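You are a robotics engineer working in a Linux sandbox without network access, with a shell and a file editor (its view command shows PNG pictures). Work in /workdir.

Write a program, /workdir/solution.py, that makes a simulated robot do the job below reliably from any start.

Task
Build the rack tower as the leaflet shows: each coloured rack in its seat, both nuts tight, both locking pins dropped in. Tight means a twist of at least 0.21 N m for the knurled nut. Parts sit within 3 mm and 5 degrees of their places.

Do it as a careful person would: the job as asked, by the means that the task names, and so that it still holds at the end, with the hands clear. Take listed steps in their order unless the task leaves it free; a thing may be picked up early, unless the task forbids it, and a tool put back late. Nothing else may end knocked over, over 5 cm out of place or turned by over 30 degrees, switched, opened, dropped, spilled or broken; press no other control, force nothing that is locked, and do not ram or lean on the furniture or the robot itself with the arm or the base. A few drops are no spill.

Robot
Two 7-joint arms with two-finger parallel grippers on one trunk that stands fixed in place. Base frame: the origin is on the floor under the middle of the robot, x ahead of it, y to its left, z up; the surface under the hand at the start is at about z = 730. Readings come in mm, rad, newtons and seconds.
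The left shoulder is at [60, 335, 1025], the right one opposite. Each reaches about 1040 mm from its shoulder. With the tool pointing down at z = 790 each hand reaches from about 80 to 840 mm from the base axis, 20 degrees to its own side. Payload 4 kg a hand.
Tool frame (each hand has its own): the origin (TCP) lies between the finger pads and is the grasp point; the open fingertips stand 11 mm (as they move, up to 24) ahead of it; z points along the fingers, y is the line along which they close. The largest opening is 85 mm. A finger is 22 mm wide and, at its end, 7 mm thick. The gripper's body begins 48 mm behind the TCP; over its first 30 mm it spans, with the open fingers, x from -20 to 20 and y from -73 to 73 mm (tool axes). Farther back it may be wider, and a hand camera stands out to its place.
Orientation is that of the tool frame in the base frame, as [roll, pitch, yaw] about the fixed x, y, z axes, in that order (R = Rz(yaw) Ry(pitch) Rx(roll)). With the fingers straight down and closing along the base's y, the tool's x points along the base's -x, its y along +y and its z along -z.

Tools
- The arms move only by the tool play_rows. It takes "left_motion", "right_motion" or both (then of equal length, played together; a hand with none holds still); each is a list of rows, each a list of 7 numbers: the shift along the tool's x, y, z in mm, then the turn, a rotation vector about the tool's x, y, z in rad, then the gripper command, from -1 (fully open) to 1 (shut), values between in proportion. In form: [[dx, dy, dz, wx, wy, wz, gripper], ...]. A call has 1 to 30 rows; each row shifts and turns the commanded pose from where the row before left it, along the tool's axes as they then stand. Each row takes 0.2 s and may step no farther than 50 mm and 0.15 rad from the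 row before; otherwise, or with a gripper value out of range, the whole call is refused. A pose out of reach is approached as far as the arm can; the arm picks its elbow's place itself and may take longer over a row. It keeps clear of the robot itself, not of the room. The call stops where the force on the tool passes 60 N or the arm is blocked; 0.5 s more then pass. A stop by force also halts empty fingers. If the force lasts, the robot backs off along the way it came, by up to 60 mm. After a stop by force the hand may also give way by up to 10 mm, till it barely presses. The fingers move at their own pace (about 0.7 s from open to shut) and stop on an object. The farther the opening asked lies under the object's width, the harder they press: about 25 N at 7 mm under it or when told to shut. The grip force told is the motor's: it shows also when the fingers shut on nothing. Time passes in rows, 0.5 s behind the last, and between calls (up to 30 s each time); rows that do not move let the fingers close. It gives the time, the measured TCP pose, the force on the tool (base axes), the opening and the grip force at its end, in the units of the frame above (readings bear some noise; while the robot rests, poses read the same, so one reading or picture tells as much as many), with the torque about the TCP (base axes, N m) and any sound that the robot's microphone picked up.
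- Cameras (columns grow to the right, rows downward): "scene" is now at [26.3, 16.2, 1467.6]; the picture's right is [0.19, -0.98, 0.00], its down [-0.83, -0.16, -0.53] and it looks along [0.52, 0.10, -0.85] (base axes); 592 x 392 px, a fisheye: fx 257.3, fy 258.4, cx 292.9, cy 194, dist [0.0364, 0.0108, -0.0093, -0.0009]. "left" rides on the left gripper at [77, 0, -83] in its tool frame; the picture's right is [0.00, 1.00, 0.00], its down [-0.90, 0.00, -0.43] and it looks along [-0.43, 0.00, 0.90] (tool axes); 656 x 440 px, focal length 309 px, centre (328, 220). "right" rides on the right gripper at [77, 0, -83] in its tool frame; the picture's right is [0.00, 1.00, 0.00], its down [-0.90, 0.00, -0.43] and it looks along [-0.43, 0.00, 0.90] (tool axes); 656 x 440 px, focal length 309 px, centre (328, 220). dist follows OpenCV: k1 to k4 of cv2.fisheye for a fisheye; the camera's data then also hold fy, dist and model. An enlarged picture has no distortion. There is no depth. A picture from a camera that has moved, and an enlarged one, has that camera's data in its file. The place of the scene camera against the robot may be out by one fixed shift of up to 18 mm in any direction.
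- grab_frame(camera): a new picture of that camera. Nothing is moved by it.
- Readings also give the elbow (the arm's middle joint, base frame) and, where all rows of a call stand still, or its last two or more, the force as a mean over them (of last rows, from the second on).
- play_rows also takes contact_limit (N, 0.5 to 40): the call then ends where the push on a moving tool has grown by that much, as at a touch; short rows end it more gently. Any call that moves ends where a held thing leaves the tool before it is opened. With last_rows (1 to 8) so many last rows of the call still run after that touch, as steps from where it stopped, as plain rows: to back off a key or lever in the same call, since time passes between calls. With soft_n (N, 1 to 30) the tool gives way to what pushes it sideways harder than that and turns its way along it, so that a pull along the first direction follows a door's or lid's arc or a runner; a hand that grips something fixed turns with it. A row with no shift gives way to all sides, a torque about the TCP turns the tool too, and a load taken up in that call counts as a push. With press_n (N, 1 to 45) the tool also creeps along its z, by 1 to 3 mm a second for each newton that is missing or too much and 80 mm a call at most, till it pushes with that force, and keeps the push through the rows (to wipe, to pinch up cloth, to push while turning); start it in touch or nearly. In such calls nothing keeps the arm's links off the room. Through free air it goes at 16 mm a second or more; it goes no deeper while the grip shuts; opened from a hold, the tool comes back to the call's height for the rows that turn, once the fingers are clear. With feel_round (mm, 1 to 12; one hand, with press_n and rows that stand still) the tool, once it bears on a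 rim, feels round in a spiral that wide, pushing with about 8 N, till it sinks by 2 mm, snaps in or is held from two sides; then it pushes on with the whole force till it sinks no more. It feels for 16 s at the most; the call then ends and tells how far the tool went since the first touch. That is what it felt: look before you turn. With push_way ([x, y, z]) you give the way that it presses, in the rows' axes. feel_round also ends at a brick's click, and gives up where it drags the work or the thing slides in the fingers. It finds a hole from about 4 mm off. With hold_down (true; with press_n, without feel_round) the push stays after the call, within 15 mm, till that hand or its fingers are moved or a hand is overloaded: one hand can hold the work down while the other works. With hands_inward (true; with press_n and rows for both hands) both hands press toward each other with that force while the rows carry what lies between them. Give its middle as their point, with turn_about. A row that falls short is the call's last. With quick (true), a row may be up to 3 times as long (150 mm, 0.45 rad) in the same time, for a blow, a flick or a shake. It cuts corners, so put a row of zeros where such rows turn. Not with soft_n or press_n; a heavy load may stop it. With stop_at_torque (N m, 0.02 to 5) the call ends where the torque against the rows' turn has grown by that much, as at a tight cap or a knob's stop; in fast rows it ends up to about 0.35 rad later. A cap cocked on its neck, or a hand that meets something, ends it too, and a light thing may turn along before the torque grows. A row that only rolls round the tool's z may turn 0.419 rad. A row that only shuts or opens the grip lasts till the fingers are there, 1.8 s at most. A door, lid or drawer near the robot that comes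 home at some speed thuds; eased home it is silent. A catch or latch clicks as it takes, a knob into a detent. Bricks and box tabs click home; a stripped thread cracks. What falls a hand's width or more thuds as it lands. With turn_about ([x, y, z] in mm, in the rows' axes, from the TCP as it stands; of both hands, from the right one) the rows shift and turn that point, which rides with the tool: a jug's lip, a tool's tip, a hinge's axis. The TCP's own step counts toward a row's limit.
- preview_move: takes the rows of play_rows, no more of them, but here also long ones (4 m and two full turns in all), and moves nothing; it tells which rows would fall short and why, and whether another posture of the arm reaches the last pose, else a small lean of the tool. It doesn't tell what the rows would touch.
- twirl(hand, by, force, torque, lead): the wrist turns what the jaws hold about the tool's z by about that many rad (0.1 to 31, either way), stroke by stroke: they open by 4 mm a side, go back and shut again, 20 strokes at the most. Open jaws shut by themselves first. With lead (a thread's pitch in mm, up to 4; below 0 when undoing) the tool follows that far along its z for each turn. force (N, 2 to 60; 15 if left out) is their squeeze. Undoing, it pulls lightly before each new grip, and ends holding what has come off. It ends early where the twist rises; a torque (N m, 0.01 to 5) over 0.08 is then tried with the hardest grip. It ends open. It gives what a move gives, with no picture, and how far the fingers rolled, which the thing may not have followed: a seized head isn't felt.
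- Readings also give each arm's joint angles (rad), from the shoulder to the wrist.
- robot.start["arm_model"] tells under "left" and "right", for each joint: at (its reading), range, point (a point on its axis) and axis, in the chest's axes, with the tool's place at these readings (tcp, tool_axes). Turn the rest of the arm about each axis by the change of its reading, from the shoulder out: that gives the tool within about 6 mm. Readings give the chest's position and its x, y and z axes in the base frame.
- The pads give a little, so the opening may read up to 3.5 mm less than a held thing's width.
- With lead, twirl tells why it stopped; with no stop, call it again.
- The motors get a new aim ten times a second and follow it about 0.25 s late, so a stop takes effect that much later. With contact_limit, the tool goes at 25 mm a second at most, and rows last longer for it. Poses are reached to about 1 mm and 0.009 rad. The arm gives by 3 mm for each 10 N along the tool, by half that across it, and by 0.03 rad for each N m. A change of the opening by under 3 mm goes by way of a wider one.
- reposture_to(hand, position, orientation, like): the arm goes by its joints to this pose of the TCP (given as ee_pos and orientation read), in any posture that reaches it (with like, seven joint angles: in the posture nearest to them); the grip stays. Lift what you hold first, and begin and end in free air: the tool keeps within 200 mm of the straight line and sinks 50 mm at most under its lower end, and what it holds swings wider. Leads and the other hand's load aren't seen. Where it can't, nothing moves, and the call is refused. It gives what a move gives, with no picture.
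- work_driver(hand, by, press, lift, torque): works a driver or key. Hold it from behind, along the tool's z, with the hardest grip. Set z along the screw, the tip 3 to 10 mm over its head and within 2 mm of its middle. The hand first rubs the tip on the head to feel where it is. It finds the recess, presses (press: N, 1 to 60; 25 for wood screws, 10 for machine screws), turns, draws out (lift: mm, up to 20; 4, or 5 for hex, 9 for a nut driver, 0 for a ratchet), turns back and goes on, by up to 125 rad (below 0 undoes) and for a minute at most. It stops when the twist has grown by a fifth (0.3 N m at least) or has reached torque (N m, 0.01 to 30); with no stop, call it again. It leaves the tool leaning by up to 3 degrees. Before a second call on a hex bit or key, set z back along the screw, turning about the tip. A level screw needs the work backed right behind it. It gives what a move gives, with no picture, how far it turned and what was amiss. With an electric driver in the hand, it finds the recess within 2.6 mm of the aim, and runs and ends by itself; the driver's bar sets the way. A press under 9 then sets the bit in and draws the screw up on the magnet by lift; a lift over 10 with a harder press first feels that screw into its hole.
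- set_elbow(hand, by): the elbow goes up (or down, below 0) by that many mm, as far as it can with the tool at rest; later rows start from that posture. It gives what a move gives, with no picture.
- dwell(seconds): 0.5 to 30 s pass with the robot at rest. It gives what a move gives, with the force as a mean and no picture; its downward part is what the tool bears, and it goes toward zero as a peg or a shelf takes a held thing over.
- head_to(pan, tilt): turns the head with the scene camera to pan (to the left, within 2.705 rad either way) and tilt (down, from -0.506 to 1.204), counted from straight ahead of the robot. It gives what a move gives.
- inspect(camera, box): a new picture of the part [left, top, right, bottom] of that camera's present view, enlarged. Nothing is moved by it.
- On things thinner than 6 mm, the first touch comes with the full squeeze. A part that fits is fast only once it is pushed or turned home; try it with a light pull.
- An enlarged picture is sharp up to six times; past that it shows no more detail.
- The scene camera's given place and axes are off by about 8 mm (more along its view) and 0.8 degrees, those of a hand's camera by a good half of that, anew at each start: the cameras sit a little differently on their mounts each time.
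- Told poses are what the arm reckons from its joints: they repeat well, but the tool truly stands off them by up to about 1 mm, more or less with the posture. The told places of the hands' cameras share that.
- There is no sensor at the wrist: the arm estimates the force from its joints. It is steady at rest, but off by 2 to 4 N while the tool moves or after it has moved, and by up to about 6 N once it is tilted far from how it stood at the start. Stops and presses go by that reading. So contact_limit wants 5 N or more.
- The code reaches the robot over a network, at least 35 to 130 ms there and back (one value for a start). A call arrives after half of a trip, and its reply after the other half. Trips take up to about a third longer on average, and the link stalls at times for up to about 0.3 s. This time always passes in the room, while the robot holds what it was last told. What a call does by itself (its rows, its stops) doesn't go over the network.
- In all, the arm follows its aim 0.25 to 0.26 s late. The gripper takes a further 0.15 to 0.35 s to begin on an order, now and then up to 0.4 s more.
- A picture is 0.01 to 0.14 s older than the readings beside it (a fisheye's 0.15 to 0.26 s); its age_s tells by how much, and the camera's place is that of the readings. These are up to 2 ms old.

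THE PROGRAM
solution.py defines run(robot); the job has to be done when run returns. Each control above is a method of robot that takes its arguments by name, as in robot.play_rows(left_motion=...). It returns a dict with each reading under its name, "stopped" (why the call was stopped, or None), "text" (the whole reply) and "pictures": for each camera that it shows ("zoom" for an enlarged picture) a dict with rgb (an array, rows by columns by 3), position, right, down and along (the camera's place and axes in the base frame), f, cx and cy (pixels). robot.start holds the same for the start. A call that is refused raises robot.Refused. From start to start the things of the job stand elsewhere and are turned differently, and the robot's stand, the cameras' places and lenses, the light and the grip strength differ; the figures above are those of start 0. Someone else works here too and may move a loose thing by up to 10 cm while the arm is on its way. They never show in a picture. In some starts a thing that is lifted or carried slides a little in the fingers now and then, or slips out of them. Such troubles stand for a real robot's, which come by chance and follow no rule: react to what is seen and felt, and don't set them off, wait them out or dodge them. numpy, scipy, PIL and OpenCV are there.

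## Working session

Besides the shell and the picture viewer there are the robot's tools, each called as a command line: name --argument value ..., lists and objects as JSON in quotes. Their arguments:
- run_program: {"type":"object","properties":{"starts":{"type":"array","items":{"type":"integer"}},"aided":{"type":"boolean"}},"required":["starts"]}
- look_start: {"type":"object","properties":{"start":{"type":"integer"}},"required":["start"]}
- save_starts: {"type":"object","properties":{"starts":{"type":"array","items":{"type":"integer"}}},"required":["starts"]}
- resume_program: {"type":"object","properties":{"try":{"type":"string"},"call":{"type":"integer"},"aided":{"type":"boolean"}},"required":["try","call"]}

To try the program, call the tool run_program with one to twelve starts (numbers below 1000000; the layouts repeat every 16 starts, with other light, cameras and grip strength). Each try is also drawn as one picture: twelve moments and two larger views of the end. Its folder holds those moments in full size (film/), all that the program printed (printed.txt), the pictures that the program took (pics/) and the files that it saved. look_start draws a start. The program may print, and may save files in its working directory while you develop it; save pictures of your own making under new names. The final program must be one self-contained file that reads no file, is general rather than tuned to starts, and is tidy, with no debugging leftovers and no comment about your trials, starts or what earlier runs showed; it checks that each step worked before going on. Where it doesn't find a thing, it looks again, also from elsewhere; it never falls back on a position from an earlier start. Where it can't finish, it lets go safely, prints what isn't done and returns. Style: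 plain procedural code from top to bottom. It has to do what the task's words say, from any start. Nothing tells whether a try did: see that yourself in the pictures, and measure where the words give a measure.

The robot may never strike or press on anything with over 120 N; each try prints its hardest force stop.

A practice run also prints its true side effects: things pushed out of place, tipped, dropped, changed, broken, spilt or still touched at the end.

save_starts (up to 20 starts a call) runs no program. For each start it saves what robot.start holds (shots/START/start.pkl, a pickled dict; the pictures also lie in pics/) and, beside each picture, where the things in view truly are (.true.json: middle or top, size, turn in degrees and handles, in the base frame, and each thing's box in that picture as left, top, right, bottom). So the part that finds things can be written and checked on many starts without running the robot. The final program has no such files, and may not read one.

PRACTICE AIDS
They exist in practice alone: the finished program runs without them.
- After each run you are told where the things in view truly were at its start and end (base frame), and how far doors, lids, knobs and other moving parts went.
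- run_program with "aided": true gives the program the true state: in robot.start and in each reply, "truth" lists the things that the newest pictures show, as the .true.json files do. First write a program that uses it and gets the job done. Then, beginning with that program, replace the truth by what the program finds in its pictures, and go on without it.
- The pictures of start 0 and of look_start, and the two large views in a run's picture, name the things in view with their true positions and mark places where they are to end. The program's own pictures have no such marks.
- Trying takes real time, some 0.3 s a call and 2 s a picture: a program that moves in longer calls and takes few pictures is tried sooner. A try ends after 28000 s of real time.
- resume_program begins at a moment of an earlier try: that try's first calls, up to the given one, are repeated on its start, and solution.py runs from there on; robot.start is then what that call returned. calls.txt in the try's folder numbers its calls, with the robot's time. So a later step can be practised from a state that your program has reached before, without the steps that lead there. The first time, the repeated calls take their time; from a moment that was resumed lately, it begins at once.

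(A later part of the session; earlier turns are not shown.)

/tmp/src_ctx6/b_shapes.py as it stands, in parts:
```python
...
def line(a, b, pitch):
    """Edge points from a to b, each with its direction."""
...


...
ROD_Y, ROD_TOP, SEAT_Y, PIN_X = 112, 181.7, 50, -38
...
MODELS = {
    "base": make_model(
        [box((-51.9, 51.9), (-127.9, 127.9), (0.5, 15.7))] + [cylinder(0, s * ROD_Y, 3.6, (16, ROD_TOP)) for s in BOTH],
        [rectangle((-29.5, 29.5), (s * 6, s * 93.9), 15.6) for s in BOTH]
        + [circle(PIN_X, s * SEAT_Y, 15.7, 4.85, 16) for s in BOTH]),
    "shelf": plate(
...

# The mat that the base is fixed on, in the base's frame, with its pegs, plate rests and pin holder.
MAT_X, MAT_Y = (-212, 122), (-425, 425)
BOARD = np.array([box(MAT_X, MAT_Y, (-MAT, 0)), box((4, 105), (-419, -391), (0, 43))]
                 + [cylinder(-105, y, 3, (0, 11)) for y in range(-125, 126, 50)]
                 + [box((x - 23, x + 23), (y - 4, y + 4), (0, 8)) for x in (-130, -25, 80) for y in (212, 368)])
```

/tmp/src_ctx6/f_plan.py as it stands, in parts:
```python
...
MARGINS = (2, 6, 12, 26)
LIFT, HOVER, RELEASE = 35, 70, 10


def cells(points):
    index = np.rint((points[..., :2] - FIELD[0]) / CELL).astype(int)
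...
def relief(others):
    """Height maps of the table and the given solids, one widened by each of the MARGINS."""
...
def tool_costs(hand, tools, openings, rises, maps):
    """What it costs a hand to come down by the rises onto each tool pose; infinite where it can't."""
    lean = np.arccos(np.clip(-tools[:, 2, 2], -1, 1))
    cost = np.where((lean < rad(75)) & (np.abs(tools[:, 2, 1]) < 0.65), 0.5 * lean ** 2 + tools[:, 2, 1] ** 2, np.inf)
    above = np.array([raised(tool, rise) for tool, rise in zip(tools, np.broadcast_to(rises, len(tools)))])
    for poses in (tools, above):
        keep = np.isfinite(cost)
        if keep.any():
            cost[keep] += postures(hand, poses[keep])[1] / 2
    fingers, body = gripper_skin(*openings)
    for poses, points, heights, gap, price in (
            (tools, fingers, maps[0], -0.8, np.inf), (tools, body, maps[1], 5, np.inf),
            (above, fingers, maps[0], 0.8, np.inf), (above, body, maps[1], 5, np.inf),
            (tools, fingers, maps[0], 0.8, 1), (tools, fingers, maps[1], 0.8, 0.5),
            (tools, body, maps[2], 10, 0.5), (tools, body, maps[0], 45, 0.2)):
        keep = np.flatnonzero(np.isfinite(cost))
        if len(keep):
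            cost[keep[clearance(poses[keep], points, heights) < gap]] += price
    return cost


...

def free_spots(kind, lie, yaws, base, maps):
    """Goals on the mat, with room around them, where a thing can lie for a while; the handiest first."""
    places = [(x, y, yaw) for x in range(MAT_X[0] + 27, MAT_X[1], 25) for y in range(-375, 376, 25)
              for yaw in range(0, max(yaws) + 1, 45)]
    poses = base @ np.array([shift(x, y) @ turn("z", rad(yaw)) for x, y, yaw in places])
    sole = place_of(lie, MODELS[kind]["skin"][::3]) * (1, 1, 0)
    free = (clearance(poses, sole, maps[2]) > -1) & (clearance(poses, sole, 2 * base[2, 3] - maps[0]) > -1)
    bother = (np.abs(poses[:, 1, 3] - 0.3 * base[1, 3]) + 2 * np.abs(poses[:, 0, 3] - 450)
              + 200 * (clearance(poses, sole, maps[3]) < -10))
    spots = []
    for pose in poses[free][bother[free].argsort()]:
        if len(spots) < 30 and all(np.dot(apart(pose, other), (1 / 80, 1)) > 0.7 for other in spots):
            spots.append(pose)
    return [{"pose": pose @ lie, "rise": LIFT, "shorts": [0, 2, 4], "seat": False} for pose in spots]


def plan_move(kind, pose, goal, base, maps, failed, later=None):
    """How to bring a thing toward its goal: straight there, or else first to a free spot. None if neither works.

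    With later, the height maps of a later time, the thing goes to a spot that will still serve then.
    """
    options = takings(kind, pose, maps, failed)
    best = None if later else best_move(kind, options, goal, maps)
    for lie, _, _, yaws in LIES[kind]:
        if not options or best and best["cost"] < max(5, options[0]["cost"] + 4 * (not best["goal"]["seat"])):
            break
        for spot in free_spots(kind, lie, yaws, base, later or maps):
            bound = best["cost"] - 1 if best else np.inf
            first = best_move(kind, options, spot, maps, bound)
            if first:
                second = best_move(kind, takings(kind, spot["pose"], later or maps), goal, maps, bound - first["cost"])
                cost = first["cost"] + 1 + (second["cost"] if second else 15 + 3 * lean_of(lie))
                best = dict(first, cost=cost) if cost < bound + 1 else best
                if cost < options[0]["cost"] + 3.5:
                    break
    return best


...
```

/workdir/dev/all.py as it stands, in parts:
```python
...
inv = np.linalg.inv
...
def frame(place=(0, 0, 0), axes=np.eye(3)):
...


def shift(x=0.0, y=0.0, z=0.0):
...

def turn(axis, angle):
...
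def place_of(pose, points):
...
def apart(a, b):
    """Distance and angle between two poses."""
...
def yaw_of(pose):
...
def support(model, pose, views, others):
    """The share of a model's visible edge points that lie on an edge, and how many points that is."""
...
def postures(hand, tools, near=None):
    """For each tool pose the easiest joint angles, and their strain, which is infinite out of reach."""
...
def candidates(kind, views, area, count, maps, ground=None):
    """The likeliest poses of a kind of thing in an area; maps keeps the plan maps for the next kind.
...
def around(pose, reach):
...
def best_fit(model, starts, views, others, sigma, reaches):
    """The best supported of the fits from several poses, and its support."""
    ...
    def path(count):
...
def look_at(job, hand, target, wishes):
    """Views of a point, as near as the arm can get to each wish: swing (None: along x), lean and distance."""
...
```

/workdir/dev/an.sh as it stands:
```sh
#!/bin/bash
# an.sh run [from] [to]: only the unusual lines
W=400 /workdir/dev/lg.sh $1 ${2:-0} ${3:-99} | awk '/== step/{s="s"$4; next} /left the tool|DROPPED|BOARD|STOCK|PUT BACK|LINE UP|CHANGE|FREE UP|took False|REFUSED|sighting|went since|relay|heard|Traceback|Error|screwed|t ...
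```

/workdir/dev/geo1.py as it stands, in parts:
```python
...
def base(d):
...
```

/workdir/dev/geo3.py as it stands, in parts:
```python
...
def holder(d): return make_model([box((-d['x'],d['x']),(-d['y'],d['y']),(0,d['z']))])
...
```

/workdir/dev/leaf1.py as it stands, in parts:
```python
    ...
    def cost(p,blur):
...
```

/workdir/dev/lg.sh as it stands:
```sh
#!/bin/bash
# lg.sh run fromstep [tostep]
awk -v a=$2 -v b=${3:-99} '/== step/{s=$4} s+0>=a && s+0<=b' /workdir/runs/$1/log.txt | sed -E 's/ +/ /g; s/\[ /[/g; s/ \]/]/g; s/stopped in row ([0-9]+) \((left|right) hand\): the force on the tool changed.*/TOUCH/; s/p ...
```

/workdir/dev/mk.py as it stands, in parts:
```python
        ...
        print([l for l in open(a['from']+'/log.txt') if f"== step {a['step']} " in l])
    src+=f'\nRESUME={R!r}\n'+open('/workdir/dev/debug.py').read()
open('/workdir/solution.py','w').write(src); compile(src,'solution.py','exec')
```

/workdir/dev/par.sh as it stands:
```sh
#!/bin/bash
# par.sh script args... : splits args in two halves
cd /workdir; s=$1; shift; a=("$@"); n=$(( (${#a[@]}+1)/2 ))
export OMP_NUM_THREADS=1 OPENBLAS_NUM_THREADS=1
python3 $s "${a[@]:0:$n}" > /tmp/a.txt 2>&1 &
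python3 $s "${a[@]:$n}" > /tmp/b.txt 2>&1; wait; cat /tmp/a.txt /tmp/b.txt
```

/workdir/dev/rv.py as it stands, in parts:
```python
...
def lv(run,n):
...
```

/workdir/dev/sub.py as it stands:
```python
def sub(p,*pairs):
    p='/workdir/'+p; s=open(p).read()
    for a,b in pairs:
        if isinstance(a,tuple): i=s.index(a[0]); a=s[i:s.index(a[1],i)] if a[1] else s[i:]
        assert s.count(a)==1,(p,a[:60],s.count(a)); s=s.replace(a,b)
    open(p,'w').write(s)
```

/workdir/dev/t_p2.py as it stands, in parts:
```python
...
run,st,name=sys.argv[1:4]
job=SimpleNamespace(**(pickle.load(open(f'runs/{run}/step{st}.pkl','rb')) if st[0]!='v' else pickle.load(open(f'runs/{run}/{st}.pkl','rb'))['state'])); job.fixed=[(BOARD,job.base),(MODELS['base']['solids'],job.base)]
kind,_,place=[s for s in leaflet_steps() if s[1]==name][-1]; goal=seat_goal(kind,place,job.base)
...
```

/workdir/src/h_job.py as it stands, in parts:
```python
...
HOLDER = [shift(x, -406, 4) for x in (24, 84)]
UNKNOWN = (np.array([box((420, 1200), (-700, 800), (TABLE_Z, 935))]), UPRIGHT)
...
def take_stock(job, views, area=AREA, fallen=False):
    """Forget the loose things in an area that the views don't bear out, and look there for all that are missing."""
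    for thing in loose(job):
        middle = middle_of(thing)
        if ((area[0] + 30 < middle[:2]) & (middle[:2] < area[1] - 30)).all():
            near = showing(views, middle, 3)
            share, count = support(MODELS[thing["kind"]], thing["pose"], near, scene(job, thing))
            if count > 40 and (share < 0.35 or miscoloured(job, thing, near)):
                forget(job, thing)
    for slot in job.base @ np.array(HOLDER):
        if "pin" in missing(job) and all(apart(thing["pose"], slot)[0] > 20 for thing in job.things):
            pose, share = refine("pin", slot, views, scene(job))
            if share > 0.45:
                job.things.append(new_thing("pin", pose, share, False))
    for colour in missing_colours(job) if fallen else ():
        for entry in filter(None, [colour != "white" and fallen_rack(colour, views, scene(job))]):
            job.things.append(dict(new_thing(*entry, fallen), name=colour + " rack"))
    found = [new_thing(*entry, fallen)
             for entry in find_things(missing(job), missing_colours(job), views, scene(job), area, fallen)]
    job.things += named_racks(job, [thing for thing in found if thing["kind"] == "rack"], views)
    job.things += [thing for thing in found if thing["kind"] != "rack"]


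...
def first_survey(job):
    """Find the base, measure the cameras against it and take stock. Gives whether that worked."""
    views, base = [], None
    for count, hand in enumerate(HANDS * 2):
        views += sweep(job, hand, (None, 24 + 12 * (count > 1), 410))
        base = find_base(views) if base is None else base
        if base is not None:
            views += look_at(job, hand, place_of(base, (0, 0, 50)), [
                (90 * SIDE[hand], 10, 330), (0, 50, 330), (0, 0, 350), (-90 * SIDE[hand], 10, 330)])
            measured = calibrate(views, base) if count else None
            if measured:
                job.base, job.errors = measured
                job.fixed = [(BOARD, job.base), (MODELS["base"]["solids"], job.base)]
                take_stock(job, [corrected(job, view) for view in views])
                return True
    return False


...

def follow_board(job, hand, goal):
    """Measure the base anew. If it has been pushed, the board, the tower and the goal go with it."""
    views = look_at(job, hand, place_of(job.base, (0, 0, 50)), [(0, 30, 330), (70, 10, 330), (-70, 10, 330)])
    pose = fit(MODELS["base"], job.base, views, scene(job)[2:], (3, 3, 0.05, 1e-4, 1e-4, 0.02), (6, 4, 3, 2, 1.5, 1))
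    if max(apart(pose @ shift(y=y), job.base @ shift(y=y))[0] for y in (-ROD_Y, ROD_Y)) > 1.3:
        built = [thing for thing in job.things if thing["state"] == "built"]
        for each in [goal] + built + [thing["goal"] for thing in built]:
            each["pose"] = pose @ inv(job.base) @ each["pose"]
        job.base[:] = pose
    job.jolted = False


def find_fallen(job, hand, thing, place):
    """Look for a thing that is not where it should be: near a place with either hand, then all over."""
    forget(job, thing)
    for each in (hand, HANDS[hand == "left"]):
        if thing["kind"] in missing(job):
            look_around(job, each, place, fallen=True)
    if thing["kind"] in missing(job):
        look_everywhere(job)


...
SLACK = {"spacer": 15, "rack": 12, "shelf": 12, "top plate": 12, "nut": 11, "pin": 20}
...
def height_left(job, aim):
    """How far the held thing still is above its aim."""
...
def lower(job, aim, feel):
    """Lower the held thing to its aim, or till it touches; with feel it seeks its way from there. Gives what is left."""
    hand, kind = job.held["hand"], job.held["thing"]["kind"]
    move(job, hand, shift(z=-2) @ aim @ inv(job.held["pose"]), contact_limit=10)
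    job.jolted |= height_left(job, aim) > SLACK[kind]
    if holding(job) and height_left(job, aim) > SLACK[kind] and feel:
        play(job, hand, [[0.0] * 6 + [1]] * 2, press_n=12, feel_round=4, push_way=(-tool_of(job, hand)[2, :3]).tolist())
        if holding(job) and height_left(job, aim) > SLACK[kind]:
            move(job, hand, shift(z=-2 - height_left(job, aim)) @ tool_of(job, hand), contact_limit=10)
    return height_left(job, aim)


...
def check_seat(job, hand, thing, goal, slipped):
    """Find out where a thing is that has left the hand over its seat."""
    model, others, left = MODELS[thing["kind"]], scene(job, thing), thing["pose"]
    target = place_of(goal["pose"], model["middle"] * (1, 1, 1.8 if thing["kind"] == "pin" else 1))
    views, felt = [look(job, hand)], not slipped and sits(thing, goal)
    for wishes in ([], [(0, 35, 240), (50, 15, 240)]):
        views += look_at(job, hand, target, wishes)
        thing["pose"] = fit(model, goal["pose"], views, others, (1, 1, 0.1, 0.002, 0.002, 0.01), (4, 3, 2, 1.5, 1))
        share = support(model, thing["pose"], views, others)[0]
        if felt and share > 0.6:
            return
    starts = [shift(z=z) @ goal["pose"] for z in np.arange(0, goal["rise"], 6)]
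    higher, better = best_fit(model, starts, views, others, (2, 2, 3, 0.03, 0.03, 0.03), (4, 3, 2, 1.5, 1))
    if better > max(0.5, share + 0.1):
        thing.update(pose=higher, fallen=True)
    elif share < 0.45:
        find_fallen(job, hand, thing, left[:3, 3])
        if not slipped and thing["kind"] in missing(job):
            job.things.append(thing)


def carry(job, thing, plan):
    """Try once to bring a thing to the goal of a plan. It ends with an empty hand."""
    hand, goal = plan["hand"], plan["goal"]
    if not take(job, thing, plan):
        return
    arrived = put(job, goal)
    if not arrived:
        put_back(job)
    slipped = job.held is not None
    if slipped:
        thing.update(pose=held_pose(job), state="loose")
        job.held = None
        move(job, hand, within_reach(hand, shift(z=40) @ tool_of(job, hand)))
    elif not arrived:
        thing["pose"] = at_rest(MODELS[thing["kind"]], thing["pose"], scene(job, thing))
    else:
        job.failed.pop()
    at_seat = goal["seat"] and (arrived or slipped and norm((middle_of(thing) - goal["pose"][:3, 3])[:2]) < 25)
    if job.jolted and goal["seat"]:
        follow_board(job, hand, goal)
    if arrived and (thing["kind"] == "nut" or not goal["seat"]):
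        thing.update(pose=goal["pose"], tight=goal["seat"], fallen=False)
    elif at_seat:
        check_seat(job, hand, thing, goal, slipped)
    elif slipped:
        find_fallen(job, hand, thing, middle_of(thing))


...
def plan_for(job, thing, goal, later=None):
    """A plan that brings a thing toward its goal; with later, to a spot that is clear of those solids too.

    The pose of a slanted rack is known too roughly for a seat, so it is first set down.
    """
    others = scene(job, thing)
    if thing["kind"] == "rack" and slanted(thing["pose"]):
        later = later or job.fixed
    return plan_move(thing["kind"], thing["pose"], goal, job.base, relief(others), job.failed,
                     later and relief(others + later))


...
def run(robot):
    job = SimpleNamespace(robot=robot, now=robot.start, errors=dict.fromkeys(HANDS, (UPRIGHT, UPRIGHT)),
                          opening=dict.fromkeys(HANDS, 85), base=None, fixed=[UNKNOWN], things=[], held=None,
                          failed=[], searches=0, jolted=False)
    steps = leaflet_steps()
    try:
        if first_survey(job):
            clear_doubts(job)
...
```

```bash
cd /workdir && python3 - <<'E'
import sys; sys.path.insert(0,'dev')
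from sub import sub
sub('src/b_shapes.py',("# The mat that the base is fixed on, in the base's frame, with its pegs, plate rests and pin holder.","# The mat with its pegs, plate rests and pin holder, in the frame of the base as it first stands on it."))
sub('src/f_plan.py',
('''            cost[keep] += postures(hand, poses[keep])[1] / 2
''','''            joints, strain = postures(hand, poses[keep])
            cost[keep] += strain / 2 + 3 * np.maximum(STRAIGHT_WRIST - np.abs(joints[:, 5]), 0)
'''),
('''LIFT, HOVER, RELEASE = 35, 70, 10
''','''LIFT, HOVER, RELEASE = 35, 70, 10
# With the wrist bent less than this, the tool wanders off its line.
STRAIGHT_WRIST = 0.35
'''),
(('def free_spots','    places ='),'''def free_spots(kind, lie, yaws, board, maps):
    """Goals on the mat, with room around them, where a thing can lie for a while; the handiest first."""
'''),
('poses = base @ np.array([shift(x, y)','poses = board @ np.array([shift(x, y)'),
('2 * base[2, 3] - maps[0]','2 * board[2, 3] - maps[0]'),('0.3 * base[1, 3]','0.3 * board[1, 3]'),
('def plan_move(kind, pose, goal, base, maps','def plan_move(kind, pose, goal, board, maps'),
('free_spots(kind, lie, yaws, base, later','free_spots(kind, lie, yaws, board, later'))
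sub('src/h_job.py',
('for slot in job.base @ np.array(HOLDER)','for slot in job.board @ np.array(HOLDER)'),
('''                job.fixed = [(BOARD, job.base), ''','''                job.board = job.base.copy()
                job.fixed = [(BOARD, job.board), '''),
('goal, job.base, relief(others), job.failed','goal, job.board, relief(others), job.failed'),
('base=None, fixed=[UNKNOWN], things=[], held=None,\n                          failed=[]','base=None, board=None, fixed=[UNKNOWN], things=[],\n                          held=None, failed=[]'),
(('def follow_board','def find_fallen'),'''def measure_base(job, views):
    """The base's pose on the mat as the views show it, and its support."""
    model, sigma, reaches = MODELS["base"], (3, 3, 0.05, 1e-4, 1e-4, 0.02), (4, 3, 2, 1.5, 1)
    built = [(MODELS[thing["kind"]]["solids"], thing["pose"]) for thing in job.things if thing["state"] == "built"]

    def measured(start):
        moved = start @ inv(job.base)
        return best_fit(model, [start], views, [(BOARD, job.board)] + [(solids, moved @ pose) for solids, pose in built],
                        sigma, reaches)

    best = measured(job.base)
    if best[1] < 0.55:
        starts = [job.base @ shift(x, y) @ turn("z", angle) for x, y, angle in product(*[(-5, 0, 5)] * 2, (-0.05, 0, 0.05))]
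        starts += [frame((*pose[:2, 3], job.base[2, 3]), pose[:3, :3])
                   for _, pose in candidates("base", views, around(job.base, 250), 6, {})]
        best = max([best] + [measured(start) for start in starts], key=lambda entry: entry[1])
        best = measured(best[0])
    return best


def follow_base(job, hand, goal):
    """Measure the base anew. If it has slid on the mat, the tower and the goal go with it."""
    views = look_at(job, hand, place_of(job.base, (0, 0, 50)), [(0, 30, 330), (70, 10, 330), (-70, 10, 330)])
    pose, share = measure_base(job, views)
    if share > 0.45 and max(apart(pose @ shift(y=y), job.base @ shift(y=y))[0] for y in (-ROD_Y, ROD_Y)) > 1.3:
        built = [thing for thing in job.things if thing["state"] == "built"]
        for each in [goal] + built + [thing["goal"] for thing in built]:
            each["pose"] = pose @ inv(job.base) @ each["pose"]
        job.base[:] = pose
    job.jolted = False


'''))
for f in ('dev/debug.py','dev/rv.py','dev/t_p2.py'):
    s=open(f).read()
    s=s.replace('follow_board','follow_base').replace("job.fixed = [(BOARD, job.base),","job.board = getattr(job, 'board', None) if getattr(job, 'board', None) is not None else job.base.copy(); job.fixed = [(BOARD, job.board),").replace("job.fixed=[(BOARD,job.base),","job.board=getattr(job,'board',job.base.copy()); job.fixed=[(BOARD,job.board),")
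    open(f,'w').write(s)
E
cat > dev/t_mb.py <<'E'
from rv import *
import re
for run in sys.argv[1:]:
    last=None; L=open(f'runs/{run}/log.txt').read().split('\n'); B0=None
    for i,l in enumerate(L):
        if 'BOARD' in l:
            n=max(int(x) for k in L[:i] for x in re.findall(r' v(\d+)',k))
            V=[lv(run,k) for k in range(n+1,n+4)]; views=[v for v,_ in V]; job=V[-1][1]; B0=job.base.copy() if B0 is None else B0
            t0=time.time(); P,s=measure_base(job,views)
            print(run,n+1,sum(t['state']=='built' for t in job.things),(P[:2,3]-B0[:2,3]).round(1),round(np.degrees(yaw_of(P)-yaw_of(B0)),2),round(s,2),f'{time.time()-t0:.1f}s')
E
dev/par.sh dev/t_mb.py 015_start30 015_start22 015_start24 015_start26 015_start29 014_start5 014_start3
```

```text
015_start30 48 5 [7.4 4.4] 3.22 0.8 4.8s
015_start30 54 5 [7.4 4.3] 3.08 0.76 4.5s
015_start30 67 6 [7.5 4.2] 3.23 0.86 4.5s
015_start30 103 9 [7.6 4.2] 3.07 0.78 4.6s
015_start30 114 9 [7.6 3.8] 3.11 0.76 4.7s
015_start30 122 9 [7.8 4.2] 3.13 0.76 4.6s
015_start30 133 9 [7.8 3.9] 3.19 0.77 4.3s
015_start30 144 9 [7.8 3.8] 3.2 0.78 4.3s
015_start30 153 9 [7.8 3.9] 3.13 0.75 4.3s
015_start30 161 9 [7.9 3.7] 3.18 0.78 4.3s
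015_start30 170 9 [8.  3.4] 3.15 0.76 4.4s
015_start30 180 9 [8.1 3.6] 3.12 0.75 4.4s
015_start30 195 9 [8.  3.3] 3.17 0.78 4.5s
015_start30 204 9 [3.  1.1] 5.79 0.36 4.3s
015_start22 67 11 [-0.  -0.2] 0.02 0.77 0.1s
015_start24 35 4 [0.  0.2] -0.02 0.65 0.1s
015_start24 53 9 [-0.1  0.3] -0.07 0.76 0.1s
015_start24 76 15 [-0.1  0.5] -0.04 0.86 0.1s
015_start26 23 0 [-0.   0.1] 0.06 0.87 0.1s
015_start26 29 1 [ 0. -0.] 0.02 0.87 0.1s
015_start26 48 5 [0.1 0.2] 0.01 0.86 0.1s
015_start26 68 10 [-0.2  0.2] 0.02 0.78 0.1s
015_start26 78 11 [0.1 0.2] 0.08 0.79 0.1s
015_start29 56 9 [0.1 0.1] -0.1 0.7 0.1s
014_start5 23 0 [ 0.1 -0.1] 0.01 0.86 0.1s
014_start5 48 5 [ 0.1 -0. ] -0.01 0.83 0.1s
014_start5 54 6 [-0.   0.2] -0.02 0.81 0.1s
014_start5 66 9 [0.1 0.1] -0.02 0.71 0.1s
014_start3 26 1 [ 0.8 -0.6] -0.07 0.76 0.1s
014_start3 88 11 [0.4 0. ] -0.01 0.7 0.2s
014_start3 120 15 [0.4 0.2] 0.09 0.91 0.2s
```

```bash
cd /workdir && python3 - <<'E'
import sys; sys.path.insert(0,'dev')
from sub import sub
sub('src/h_job.py',
('if share > 0.45 and max(apart(pose @ shift(y=y), job.base @ shift(y=y))[0] for y in (-ROD_Y, ROD_Y)) > 1.3:','if share > 0.33 and max(apart(pose @ shift(y=y), job.base @ shift(y=y))[0] for y in (-ROD_Y, ROD_Y)) > 1:'),
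('job.jolted |= height_left(job, aim) > SLACK[kind]','job.jolted |= height_left(job, aim) > (3 if kind == "rack" else SLACK[kind])'),
('''    if job.jolted and goal["seat"]:
        follow_board(''','''    if goal["seat"] and (job.jolted or not arrived):
        follow_base('''),
('''    elif share < 0.45:
        find_fallen(''','''    elif share < 0.45:
        follow_base(job, hand, goal)
        find_fallen('''))
E
grep -h -B3 "screwed" runs/015_start2[269]/log.txt | grep "TEXT" | sed -E 's/.*(fingers rolled[^|]*\|.*)/\1/' | cut -c1-330 | head -8; grep -h "twirl" runs/015_start26/log.txt | cut -c1-200
```

```text
fingers rolled: 12.392 | strokes: 5
fingers rolled: 8.308 | strokes: 5 | stopped: the twist at the wrist rose to the torque asked for
fingers rolled: 12.566 | strokes: 5
fingers rolled: 11.868 | strokes: 6 | stopped: the twist at the wrist rose to the torque asked for
fingers rolled: 15.708 | strokes: 6
fingers rolled: 4.712 | strokes: 4 | stopped: the twist at the wrist rose to the torque asked for
fingers rolled: 15.708 | strokes: 6
fingers rolled: 4.538 | strokes: 4 | stopped: the twist at the wrist rose to the torque asked for
788   #496 twirl {'hand': 'left', 'by': 31, 'lead': 1.25, 'torque': 0.32} F [0.3 2.  0.8] w 44.8 
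854   #497 twirl {'hand': 'left', 'by': 31, 'lead': 1.25, 'torque': 0.32} F [0.6 1.2 0.7] w 44.5 
926   #498 twirl {'hand': 'left', 'by': 26.490000000000002, 'lead': 1.25, 'torque': 0.32} F [-0.2  1.6 -0.3] w 44.1 the twist at the wrist rose to the torque asked for
990   #516 twirl {'hand': 'right', 'by': 31, 'lead': 1.25, 'torque': 0.32} F [ 0.2 -0.6 -1.2] w 44.8 
1054   #517 twirl {'hand': 'right', 'by': 31, 'lead': 1.25, 'torque': 0.32} F [ 1.6  0.  -0.5] w 44.8 
1127   #518 twirl {'hand': 'right', 'by': 26.664, 'lead': 1.25, 'torque': 0.32} F [ 1. -1.  0.] w 44.5 the twist at the wrist rose to the torque asked for
```

```bash
cd /workdir
sed -i 's/plan_move(\(.*\),base,/plan_move(\1,base,/' dev/t_plan.py; dev/par.sh dev/t_plan.py $(seq 0 15) 2>&1 | cut -c1-200 | tail -18; python3 dev/mk.py
```

```text
0: spL1.4/55 spR1.2/55 blR0.4 reL0.1 shL0.0 spL1.4/55 spR1.3/55 yeL0.2 grR0.1 shL0.0 spL0.0/0 spL0.3/25 whR0.1 piR0.1 toL0.0 nuL0.0 nuR0.0 piR0.2 piR0.0 5s
1: spR1.4/55 spL1.4/55 blR0.1 reL0.1 shL1.1 spR1.4/25 spL1.2/55 yeR0.1 grR0.1 shL0.0 spL0.2/0 spR2.4/25 whR0.1 piL0.0 toL0.0 nuL0.0 nuL3.2> nuL0.0 piR0.0 piR0.0 5s
2: spL1.4/55 spR1.5/55 blR0.0 reR0.5 shL0.1 spR1.4/25 spR1.1/55 yeL0.8 grL0.1 shL0.0 spL0.1/0 spR0.0/0 whL0.1 piR0.1 toL0.5 nuL0.0 nuL0.5 piR0.2 piR0.0 4s
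3: spR1.5/55 spL1.4/55 blR0.0 reR0.1 shL0.0 spR1.3/55 spR1.7/68 yeR0.2 grL0.1 shL0.1 spR0.3/25 spR0.2/0 whR0.1 piL0.1 toL0.7 nuR1.0> nuL0.0 nuR0.0 piR0.2 piR0.0 5s
4: spR1.4/55 spR1.5/55 blL0.1 reL0.1 shL0.6 spL1.3/55 spR1.3/55 yeR0.1 grR0.0 shL0.0 spR0.2/25 spR2.5/55 whL0.1 piL0.1 toL0.0 nuL0.0 nuR0.0 piR0.0 piR0.0 6s
5: spR2.0/25+12 spL1.7/55 blR3.7> blR0.1 reR3.5 shL0.0 spR1.5/25 spR1.3/55 yeR0.1 grL0.1 shL0.0 spL0.7/25 spR0.0/0 whL0.0 piL0.1 toL0.0 nuL0.7 nuR4.2> nuR0.0 piR0.2 piR0.0 5s
6: spL1.5/55 spL1.4/55 blR0.1 reR0.1 shL0.0 spL1.4/55 spR1.1/55 yeR0.6 grR0.0 shL0.0 spL3.0/68 spR4.3/68 whR0.1 piR0.0 toL0.0 nuL0.1 nuL0.5 piR0.0 piR0.0 5s
7: spL1.3/55 spL1.4/55 blR0.2 reL0.1 shL0.0 spL1.4/25 spL1.4/25 yeR0.2 grL0.4+3 shL0.0 spL0.0/0 spL2.4/68 whR0.4 piL0.1 toL2.2> toL0.0 nuL0.0 nuR0.0 piR0.2 piR0.0 5s
8: spL1.3/55 spL1.3/55 blL0.1 reR0.1 shL0.1 spR1.4/25 spR1.2/55 yeR0.1 grR0.0 shL0.1 spR0.2/25 spR0.0/0 whR0.0 piL0.1 toL0.2 nuL0.0 nuR0.0 piR0.2 piR0.0 4s
9: spL1.6/55 spL1.5/55 blL0.4 reL1.3 shL0.0 spL1.4/25 spL1.3/55 yeL0.0 grR1.2+3 shL0.0 spL0.0/0 spL0.3/15 whR4.4> whL0.1 piL0.2 toL1.4> toL0.0 nuL0.0 nuL1.9 piR2.2 piR0.2 5s
10: spR1.3/55 spL1.3/55 blR0.1 reR0.1 shL0.0 spL1.4/55 spL1.3/55 yeR0.1 grR0.0 shL0.0 spL1.5/55 spR4.6/90> spR1.4/55 whR0.3 piR0.1 toL1.5 nuL0.0 nuR0.0 piR0.2 piR0.0 10s
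11: spL1.5/55 spR1.2/55 blR0.1 reL0.1 shL0.0 spR1.4/25 spL1.3/55 yeR0.2 grR0.1 shL0.0 spR2.9/68 spR3.0/68 whR0.0 piL0.0 toL4.6> toL0.0 nuL0.0 nuR0.0 piR0.2 piR0.0 7s
12: spL1.6/55 spL1.2/55 blR0.1 reL0.0 shL0.0 spL1.4/55 spL1.6/68 yeR0.1 grR0.1 shL0.0 spR0.2/25 spL0.2/25 whR0.1 piL0.1 toL0.0 nuR0.2 nuR0.0 piR0.0 piR0.0 4s
13: spL1.8/55 spR1.4/55 blR0.0 reR0.0 shL0.0 spR1.4/55 spR1.9/55 yeR0.1 grR0.1 shL0.0 spL0.0/0 spL0.3/15 whR0.1 piL0.1 toL0.0 nuL0.0 nuR0.0 piR0.0 piR0.0 4s
14: spL1.4/55 spL1.5/55 blL0.6 reL0.1 shL0.0 spR1.4/55 spR1.4/55 yeR0.7 grL0.1 shL0.1 spL0.0/0 spR4.5/55> spL0.0/0 whL0.2 piL0.1 toL0.0 nuL0.0 nuL0.0 piL0.5 piR0.2 5s
15: spL1.6/55 spR1.4/55 blL0.1 reL0.1 shL0.0 spL1.2/55 spR1.2/55 yeR0.2 grL0.1 shL0.0 spL0.1/0 spL3.0/68 whL0.2 piL0.1 toL0.0 nuL0.0 nuR0.0 piL0.2 piR0.2 4s
```

run_program --starts '[16,17,18,19,20,46]'

```text
start 16: the program ran to its end; ended at 1326 s after 629 calls; force stops 0; side effects: none; picture: runs/016_start16/film.png
truly, at the start (base frame, mm): blue half rack middle [728.0, -249.0, 756.0], turned -172.0 degrees; tower spacer middle [580.0, -94.0, 759.0], turned -138.0 degrees; red half rack middle [345.0, -109.0, 758.0], turned 65.0 degrees; tower spacer middle [389.0, 65.0, 759.0], turned 82.0 degrees; tower shelf middle [431.0, 370.0, 763.0], turned -90.0 degrees; yellow half rack middle [672.0, -137.0, 760.0], turned -167.0 degrees; tower spacer middle [315.0, 43.0, 751.0], turned -97.0 degrees; green half rack middle [468.0, -242.0, 760.0], turned 59.0 degrees; tower spacer middle [329.0, 304.0, 751.0], turned -10.0 degrees; tower shelf middle [536.0, 370.0, 763.0], turned -90.0 degrees; white half rack middle [602.0, -236.0, 760.0], turned -112.0 degrees; tower spacer middle [450.0, 50.0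, 759.0], turned -32.0 degrees; pink half rack middle [540.0, -423.0, 752.0], turned -10.0 degrees; tower spacer middle [624.0, 237.0, 759.0], turned -40.0 degrees; tower top plate middle [676.0, 442.0, 766.0], turned 108.0 degrees; locking pin middle [594.0, -326.0, 831.0], turned -90.0 degrees
truly, at the end (base frame, mm): blue half rack middle [570.0, 131.0, 770.0], turned -90.0 degrees; red half rack middle [570.0, 30.0, 770.0], turned 90.0 degrees; tower shelf middle [561.0, 80.0, 864.0], turned -90.0 degrees; yellow half rack middle [570.0, 131.0, 821.0], turned -90.0 degrees; green half rack middle [570.0, 31.0, 821.0], turned 90.0 degrees; tower shelf middle [561.0, 81.0, 813.0], turned -90.0 degrees; white half rack middle [571.0, 130.0, 872.0], turned 90.0 degrees; pink half rack middle [570.0, 30.0, 872.0], turned -90.0 degrees; tower top plate middle [562.0, 80.0, 918.0], turned -90.0 degrees; locking pin middle [532.0, 131.0, 835.0], turned -89.0 degrees; locking pin middle [531.0, 30.0, 835.0], turned 17.0 degrees; knurled nut middle [570.0, -32.0, 915.0], turned 129.0 degrees; knurled nut middle [570.0, 192.0, 915.0], turned -111.0 degrees
The tower is built.

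start 17: the program ran to its end; ended at 1336 s after 576 calls; force stops 0; side effects: none; picture: runs/016_start17/film.png
truly, at the start (base frame, mm): blue half rack middle [730.0, -275.0, 752.0], turned -61.0 degrees; tower spacer middle [422.0, 366.0, 759.0], turned -21.0 degrees; red half rack middle [459.0, -131.0, 760.0], turned -153.0 degrees; tower spacer middle [380.0, 466.0, 759.0], turned -5.0 degrees; tower shelf middle [300.0, 412.0, 754.0], turned 87.0 degrees; yellow half rack middle [585.0, -120.0, 760.0], turned -90.0 degrees; tower spacer middle [264.0, 211.0, 751.0], turned -3.0 degrees; green half rack middle [440.0, -266.0, 760.0], turned -114.0 degrees; tower spacer middle [636.0, -30.0, 759.0], turned -139.0 degrees; tower shelf middle [486.0, 370.0, 763.0], turned -90.0 degrees; white half rack middle [585.0, -235.0, 760.0], turned -90.0 degrees; tower spacer middle [352.0, 155.0, 759.0], turned 158.0 degrees; pink half rack middle [325.0, -228.0, 760.0], turned -92.0 degrees; tower spacer middle [638.0, -297.0, 759.0], turned -9.0 degrees; tower top plate middle [591.0, 370.0, 766.0], turned -90.0 degrees; locking pin middle [544.0, -326.0, 831.0], turned -90.0 degrees
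truly, at the end (base frame, mm): blue half rack middle [520.0, 130.0, 770.0], turned 90.0 degrees; red half rack middle [520.0, 29.0, 770.0], turned 90.0 degrees; tower shelf middle [511.0, 80.0, 864.0], turned -90.0 degrees; yellow half rack middle [520.0, 130.0, 821.0], turned 90.0 degrees; green half rack middle [520.0, 31.0, 821.0], turned -90.0 degrees; tower shelf middle [511.0, 80.0, 813.0], turned -90.0 degrees; white half rack middle [520.0, 130.0, 872.0], turned 90.0 degrees; pink half rack middle [520.0, 30.0, 872.0], turned -90.0 degrees; tower top plate middle [511.0, 80.0, 918.0], turned -90.0 degrees; locking pin middle [482.0, 131.0, 835.0], turned 120.0 degrees; locking pin middle [482.0, 31.0, 835.0], turned 11.0 degrees; knurled nut middle [520.0, 192.0, 915.0], turned 128.0 degrees; knurled nut middle [520.0, -32.0, 915.0], turned -162.0 degrees
The tower is built.

start 18: the program ran to its end; ended at 1404 s after 645 calls; force stops 0; side effects: none; picture: runs/016_start18/film.png
truly, at the start (base frame, mm): blue half rack middle [378.0, -110.0, 760.0], turned 11.0 degrees; tower spacer middle [449.0, 368.0, 759.0], turned -123.0 degrees; red half rack middle [744.0, -107.0, 752.0], turned -177.0 degrees; tower spacer middle [284.0, 515.0, 751.0], turned -130.0 degrees; tower shelf middle [381.0, 470.0, 763.0], turned -90.0 degrees; yellow half rack middle [585.0, -20.0, 760.0], turned -90.0 degrees; tower spacer middle [285.0, 237.0, 751.0], turned -176.0 degrees; green half rack middle [375.0, -231.0, 760.0], turned 26.0 degrees; tower spacer middle [337.0, 288.0, 759.0], turned 18.0 degrees; tower shelf middle [488.0, 527.0, 762.0], turned -96.0 degrees; white half rack middle [585.0, -135.0, 760.0], turned -90.0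 degrees; tower spacer middle [407.0, 232.0, 759.0], turned 155.0 degrees; pink half rack middle [359.0, 55.0, 760.0], turned 79.0 degrees; tower spacer middle [285.0, 87.0, 751.0], turned -6.0 degrees; tower top plate middle [643.0, 548.0, 761.0], turned -92.0 degrees; locking pin middle [544.0, -226.0, 831.0], turned -90.0 degrees
truly, at the end (base frame, mm): blue half rack middle [521.0, 230.0, 770.0], turned -90.0 degrees; red half rack middle [521.0, 131.0, 770.0], turned 90.0 degrees; tower spacer middle [520.0, 68.0, 877.0], turned 109.0 degrees; tower shelf middle [511.0, 180.0, 864.0], turned -90.0 degrees; yellow half rack middle [521.0, 230.0, 821.0], turned -90.0 degrees; tower spacer middle [520.0, 68.0, 826.0], turned -116.0 degrees; green half rack middle [521.0, 131.0, 821.0], turned 90.0 degrees; tower spacer middle [520.0, 68.0, 775.0], turned -86.0 degrees; tower shelf middle [512.0, 180.0, 813.0], turned -90.0 degrees; white half rack middle [519.0, 231.0, 872.0], turned -90.0 degrees; pink half rack middle [520.0, 129.0, 872.0], turned -90.0 degrees; tower top plate middle [511.0, 180.0, 918.0], turned -90.0 degrees; locking pin middle [482.0, 231.0, 835.0], turned 42.0 degrees; locking pin middle [482.0, 129.0, 835.0], turned 48.0 degrees; knurled nut middle [520.0, 292.0, 915.0], turned 72.0 degrees; knurled nut middle [520.0, 68.0, 915.0], turned 65.0 degrees
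The tower is built.

start 19: the program ran to its end; ended at 1106 s after 455 calls; force stops 0; side effects: none; picture: runs/016_start19/film.png
truly, at the start (base frame, mm): blue half rack middle [324.0, -34.0, 760.0], turned -123.0 degrees; tower spacer middle [511.0, -31.0, 759.0], turned -8.0 degrees; red half rack middle [508.0, -387.0, 752.0], turned -80.0 degrees; tower spacer middle [312.0, 128.0, 759.0], turned -173.0 degrees; tower shelf middle [381.0, 420.0, 763.0], turned -90.0 degrees; yellow half rack middle [749.0, -188.0, 752.0], turned 11.0 degrees; tower spacer middle [269.0, 356.0, 751.0], turned 135.0 degrees; green half rack middle [298.0, -171.0, 758.0], turned -57.0 degrees; tower spacer middle [677.0, 36.0, 740.0], turned 87.0 degrees; tower shelf middle [486.0, 420.0, 763.0], turned -90.0 degrees; white half rack middle [533.0, -127.0, 760.0], turned -17.0 degrees; tower spacer middle [352.0, 236.0, 759.0], turned -26.0 degrees; pink half rack middle [405.0, -128.0, 760.0], turned 171.0 degrees; tower spacer middle [619.0, -39.0, 759.0], turned 64.0 degrees; tower top plate middle [643.0, 488.0, 762.0], turned -80.0 degrees; locking pin middle [544.0, -276.0, 831.0], turned -90.0 degrees
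truly, at the end (base frame, mm): blue half rack middle [520.0, 179.0, 770.0], turned 90.0 degrees; red half rack middle [521.0, 81.0, 770.0], turned 90.0 degrees; tower shelf middle [511.0, 130.0, 864.0], turned -90.0 degrees; yellow half rack middle [520.0, 180.0, 821.0], turned 90.0 degrees; green half rack middle [520.0, 81.0, 821.0], turned 90.0 degrees; tower shelf middle [511.0, 131.0, 813.0], turned -90.0 degrees; white half rack middle [521.0, 179.0, 872.0], turned -90.0 degrees; pink half rack middle [521.0, 79.0, 872.0], turned 89.0 degrees; tower top plate middle [511.0, 129.0, 918.0], turned -90.0 degrees; locking pin middle [483.0, 80.0, 835.0], turned 31.0 degrees; locking pin middle [482.0, 180.0, 835.0], turned -88.0 degrees; knurled nut middle [520.0, 18.0, 915.0], turned -147.0 degrees; knurled nut middle [520.0, 242.0, 915.0], turned 19.0 degrees
The tower is built.

start 20: the program ran to its end; ended at 1253 s after 575 calls; force stops 0; side effects: none; picture: runs/016_start20/film.png
truly, at the start (base frame, mm): blue half rack middle [367.0, -332.0, 760.0], turned -29.0 degrees; tower spacer middle [369.0, 114.0, 759.0], turned 17.0 degrees; red half rack middle [301.0, -200.0, 759.0], turned -50.0 degrees; tower spacer middle [607.0, 248.0, 759.0], turned -161.0 degrees; tower shelf middle [322.0, 376.0, 757.0], turned -106.0 degrees; yellow half rack middle [618.0, -125.0, 760.0], turned -90.0 degrees; tower spacer middle [281.0, 71.0, 740.0], turned 97.0 degrees; green half rack middle [466.0, -229.0, 760.0], turned -141.0 degrees; tower spacer middle [314.0, -36.0, 759.0], turned -76.0 degrees; tower shelf middle [486.0, 370.0, 763.0], turned -90.0 degrees; white half rack middle [481.0, -113.0, 760.0], turned 83.0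 degrees; tower spacer middle [389.0, 40.0, 759.0], turned -84.0 degrees; pink half rack middle [395.0, -120.0, 760.0], turned -90.0 degrees; tower spacer middle [556.0, -405.0, 751.0], turned 120.0 degrees; tower top plate middle [669.0, 431.0, 756.0], turned -135.0 degrees; locking pin middle [544.0, -326.0, 831.0], turned -90.0 degrees
truly, at the end (base frame, mm): blue half rack middle [520.0, 129.0, 770.0], turned 90.0 degrees; red half rack middle [520.0, 30.0, 770.0], turned 90.0 degrees; tower shelf middle [511.0, 80.0, 864.0], turned -90.0 degrees; yellow half rack middle [521.0, 130.0, 821.0], turned 90.0 degrees; green half rack middle [522.0, 31.0, 821.0], turned -90.0 degrees; tower shelf middle [512.0, 80.0, 813.0], turned -90.0 degrees; white half rack middle [521.0, 130.0, 872.0], turned 90.0 degrees; pink half rack middle [521.0, 30.0, 872.0], turned -90.0 degrees; tower top plate middle [512.0, 80.0, 918.0], turned -90.0 degrees; locking pin middle [483.0, 30.0, 835.0], turned -87.0 degrees; locking pin middle [483.0, 131.0, 835.0], turned 120.0 degrees; knurled nut middle [520.0, 192.0, 915.0], turned -39.0 degrees; knurled nut middle [520.0, -32.0, 915.0], turned -143.0 degrees
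The tower is built.

start 46: the program ran to its end; ended at 1057 s after 449 calls; force stops 0; side effects: none; picture: runs/016_start46/film.png
truly, at the start (base frame, mm): blue half rack middle [415.0, -8.0, 760.0], turned -97.0 degrees; tower spacer middle [732.0, 185.0, 759.0], turned 16.0 degrees; red half rack middle [590.0, -74.0, 760.0], turned 22.0 degrees; tower spacer middle [370.0, 327.0, 751.0], turned -156.0 degrees; tower shelf middle [462.0, 526.0, 763.0], turned 86.0 degrees; yellow half rack middle [789.0, -160.0, 755.0], turned 154.0 degrees; tower spacer middle [373.0, 260.0, 751.0], turned -103.0 degrees; green half rack middle [420.0, -200.0, 760.0], turned -107.0 degrees; tower spacer middle [702.0, 23.0, 759.0], turned -159.0 degrees; tower shelf middle [586.0, 470.0, 763.0], turned -90.0 degrees; white half rack middle [576.0, -193.0, 760.0], turned -53.0 degrees; tower spacer middle [779.0, -83.0, 740.0], turned -97.0 degrees; pink half rack middle [495.0, -20.0, 760.0], turned -90.0 degrees; tower spacer middle [421.0, 226.0, 759.0], turned -178.0 degrees; tower top plate middle [691.0, 470.0, 766.0], turned -90.0 degrees; locking pin middle [644.0, -226.0, 831.0], turned -90.0 degrees
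truly, at the end (base frame, mm): blue half rack middle [620.0, 230.0, 770.0], turned -90.0 degrees; red half rack middle [621.0, 130.0, 770.0], turned -90.0 degrees; tower shelf middle [610.0, 180.0, 864.0], turned -90.0 degrees; yellow half rack middle [620.0, 230.0, 821.0], turned -90.0 degrees; green half rack middle [619.0, 131.0, 821.0], turned 90.0 degrees; tower shelf middle [610.0, 180.0, 813.0], turned -90.0 degrees; white half rack middle [620.0, 229.0, 872.0], turned 90.0 degrees; pink half rack middle [619.0, 129.0, 872.0], turned -90.0 degrees; tower top plate middle [612.0, 180.0, 918.0], turned -90.0 degrees; locking pin middle [582.0, 229.0, 835.0], turned -90.0 degrees; locking pin middle [582.0, 131.0, 835.0], turned -75.0 degrees; knurled nut middle [620.0, 68.0, 915.0], turned -115.0 degrees; knurled nut middle [620.0, 292.0, 915.0], turned -69.0 degrees
The tower is built.
```

```bash
cd /workdir; for s in 16 17 18 19 20 46; do echo "--- $s"; W=170 dev/an.sh 016_start$s | grep -v "sighting\|screwed True\|BOARD \[0 0 0 0 0 0\]\|LINE UP failed, w 0\|still held: True" | grep -v "^s1[67] .* left [5-8]\.\|STOCK v20 20 views ..s {} $" | sed 's/| stopped in row.*//'; done; python3 dev/t_touch.py spacer 014 | head -8;  python3 dev/t_touch.py pin 014 | head
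```

```text
--- 16
 105 STOCK v20 20 views 51s {} pin[595 -327 830]/1/0.61 
s6 331 STOCK v42 4 views 3s {} spacer[330 304 751]/0/0.75 
s6 331 took False w 85.2
s11 503 #307  F [-0.2 -0.1 -2.9] w 0.0 SLIP
s11 505 travel right False [570 185 975] [-71.1 52.6 -58.1 -1.6 0.3 20.5] [0.65 1.02 -0.33 0.73 -0.09 1.24 1.15]
s11 538 STOCK v65 4 views 4s {} spacer[370 295 759]/0/0.88 
s12 592 STOCK v73 4 views 4s {} spacer[138 -473 740]/90/0.56 
s12 592 took False w 85.2
s12 613 STOCK v77 3 views 4s {} spacer[9 -473 740]/90/0.41 
s12 613 took False w 85.2
s12 613 take spacer [-12 -473 740] right cost 5.5 lean [0 25 0] relay [435 30 738]
s12 625 CHANGE POSTURE right [0.18 0.84 1.07 2.42 0.18 1.01 -2.29] [1.81 0.73 0.83 2.42 -0.19 1.25 -2.59]
s12 628 CHANGE POSTURE right [-0.49 0.44 0.08 2.37 0.48 1.39 -2.94] [1.81 0.73 0.83 2.42 -0.19 1.25 -2.59]
s12 628 travel right False [62 -329 914] [-38.6 -144.1 58.6 -2.3 3.6 -69.8] [-0.49 0.44 0.08 2.37 0.48 1.39 -2.94]
s12 655 CHANGE POSTURE right [0.68 0.12 -0.73 1.59 0.22 1.28 2.61] [0.7 0.85 -0.73 2.35 0.21 1.28 2.59]
s12 658 CHANGE POSTURE right [0.68 0.12 -0.74 1.59 0.22 1.28 2.6] [0.7 0.85 -0.73 2.35 0.21 1.28 2.59]
s12 658 travel right False [67 -317 900] [122.1 371.2 211.1 67.9 -39.4 -13.9] [0.68 0.12 -0.74 1.59 0.22 1.28 2.6]
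s12 658 STOCK v80 2 views 3s {'spacer': 1}
s12 658 took False w 84.8
s12 716 STOCK v92 12 views 5s {} spacer[315 42 751]/0/0.62 
--- 17
 102 STOCK v20 20 views 60s {} pin[605 -327 830]/1/0.58 pink rack[326 -228 759]/0/0.64 blue rack[731 -275 752]/0/0.63 
s14 580 #343  F [2.5 3.8 -0.7] w 0.0 SLIP heard: thud
s14 583 travel left False [521 28 919] [-22 -60.5 74 0.1 -0.3 -0.8] [0.68 0.8 -0.25 0.87 0.32 1.65 0.72]
s14 616 STOCK v70 4 views 5s {} pink rack[434 -130 759]/0/0.91 
s17 864 take nut [304 -10 735] left cost 3.1 lean [0 20 0] relay [461 -95 738]
s19 1147 #487  F [0.1 -0.2 -2] w 0.0 SLIP heard: thud
s19 1150 travel right False [478 32 1109] [73.2 -121.4 15.9 1.7 2.9 -43.9] [0.65 0.6 0.28 0.79 -0.01 1.76 -1.45]
s19 1182 STOCK v93 4 views 29s {'pin': 1}
s19 1236 STOCK v97 4 views 25s {} pin[636 -96 740]/90/0.73 
s19 1236 take pin [579 -163 740] right cost 5.5 lean [0 90 0] relay [630 -94 740]
--- 18
 102 STOCK v20 20 views 81s {} pin[605 -227 830]/1/0.62 red rack[745 -108 752]/0/0.62 blue rack[378 -111 760]/0/0.62 pink rack[361 54 759]/0/0.57 shelf[382 471 763]/0/0.6
 150 STOCK v23 3 views 1s {} spacer[286 236 751]/0/0.80 
s1 258 FELT: [-0.1, 1.0, -79.5]
s3 374 #225  F [-1.2 -1.3 -0.4] w 0.0 SLIP
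s3 377 travel right False [521 225 816] [-62.2 -226.5 148.1 -5.6 -2.2 69.5] [0.86 0.63 0.4 1.28 -0.31 1.37 -0.8]
s3 409 STOCK v54 4 views 6s {} blue rack[440 -32 760]/0/0.74 
s5 494 FELT: [-1.5, 0.5, -69.4]
s10 676 FELT: [-2.4, -0.5, 0.3] 
s10 703 BOARD [0.9 0.1 0 0 0 -0.2]
s15 856 FELT: [-0.2, -1.2, -19.3] 
s16 911 FELT: [-0.9, 0.5, -4.7] 
s16 1122 BOARD [-0.6 0.7 0 0 0 0.2]
--- 19
 103 STOCK v20 20 views 52s {}
s12 469 take spacer [656 37 740] right cost 5.3 lean [0 68 0] relay [475 -60 748]
--- 20
 104 STOCK v20 20 views 68s {} pin[604 -326 829]/1/0.64 blue rack[368 -331 759]/0/0.60 red rack[302 -200 759]/9/0.55 
s11 471 #290  F [-1 1.3 -2.4] w 0.0 SLIP
s11 474 travel left False [521 192 972] [-71.2 -116.7 -53.2 2.8 -0.9 9.3] [0.25 0.58 -0.56 1.6 0.38 1.09 1.01]
s11 505 STOCK v61 4 views 2s {'spacer': 1}
s11 530 STOCK v65 4 views 6s {} spacer[359 -8 759]/0/0.78 
s11 562 FELT: [-0.6, 0.5, -0.3] 
s15 700 left 5.7 off [-0.4 0 5.7 0.1 -0.1 0.1]
s17 945 FELT: [-0.4, -0.3, -0.3] 
s19 1218 STOCK v104 4 views 1s {} pin[545 -327 830]/1/0.85 
s19 1218 took False w 85.0
--- 46
 95 STOCK v20 20 views 49s {}
((0, -68, 0), 'left') touch 1 of 3
((0, -68, 0), 'right') touch 1 of 3
((0, -55, 0), 'left') touch 8 of 33
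((0, -55, 0), 'right') touch 7 of 35
((0, -25, 0), 'left') touch 0 of 2
((0, -25, 0), 'right') touch 1 of 11
((0, -15, 0), 'right') touch 0 of 1
((0, 0, 0), 'left') touch 1 of 4
((-9, 9, 90), 'left') touch 0 of 9
((-9, 9, 90), 'right') touch 0 of 4
((0, -68, 0), 'left') touch 0 of 1
((0, -55, 0), 'left') touch 0 of 1
((0, -24, 0), 'left') touch 0 of 1
((0, -24, 0), 'right') touch 0 of 7
((0, -12, 0), 'right') touch 0 of 14
((9, -9, 90), 'left') touch 0 of 1
```

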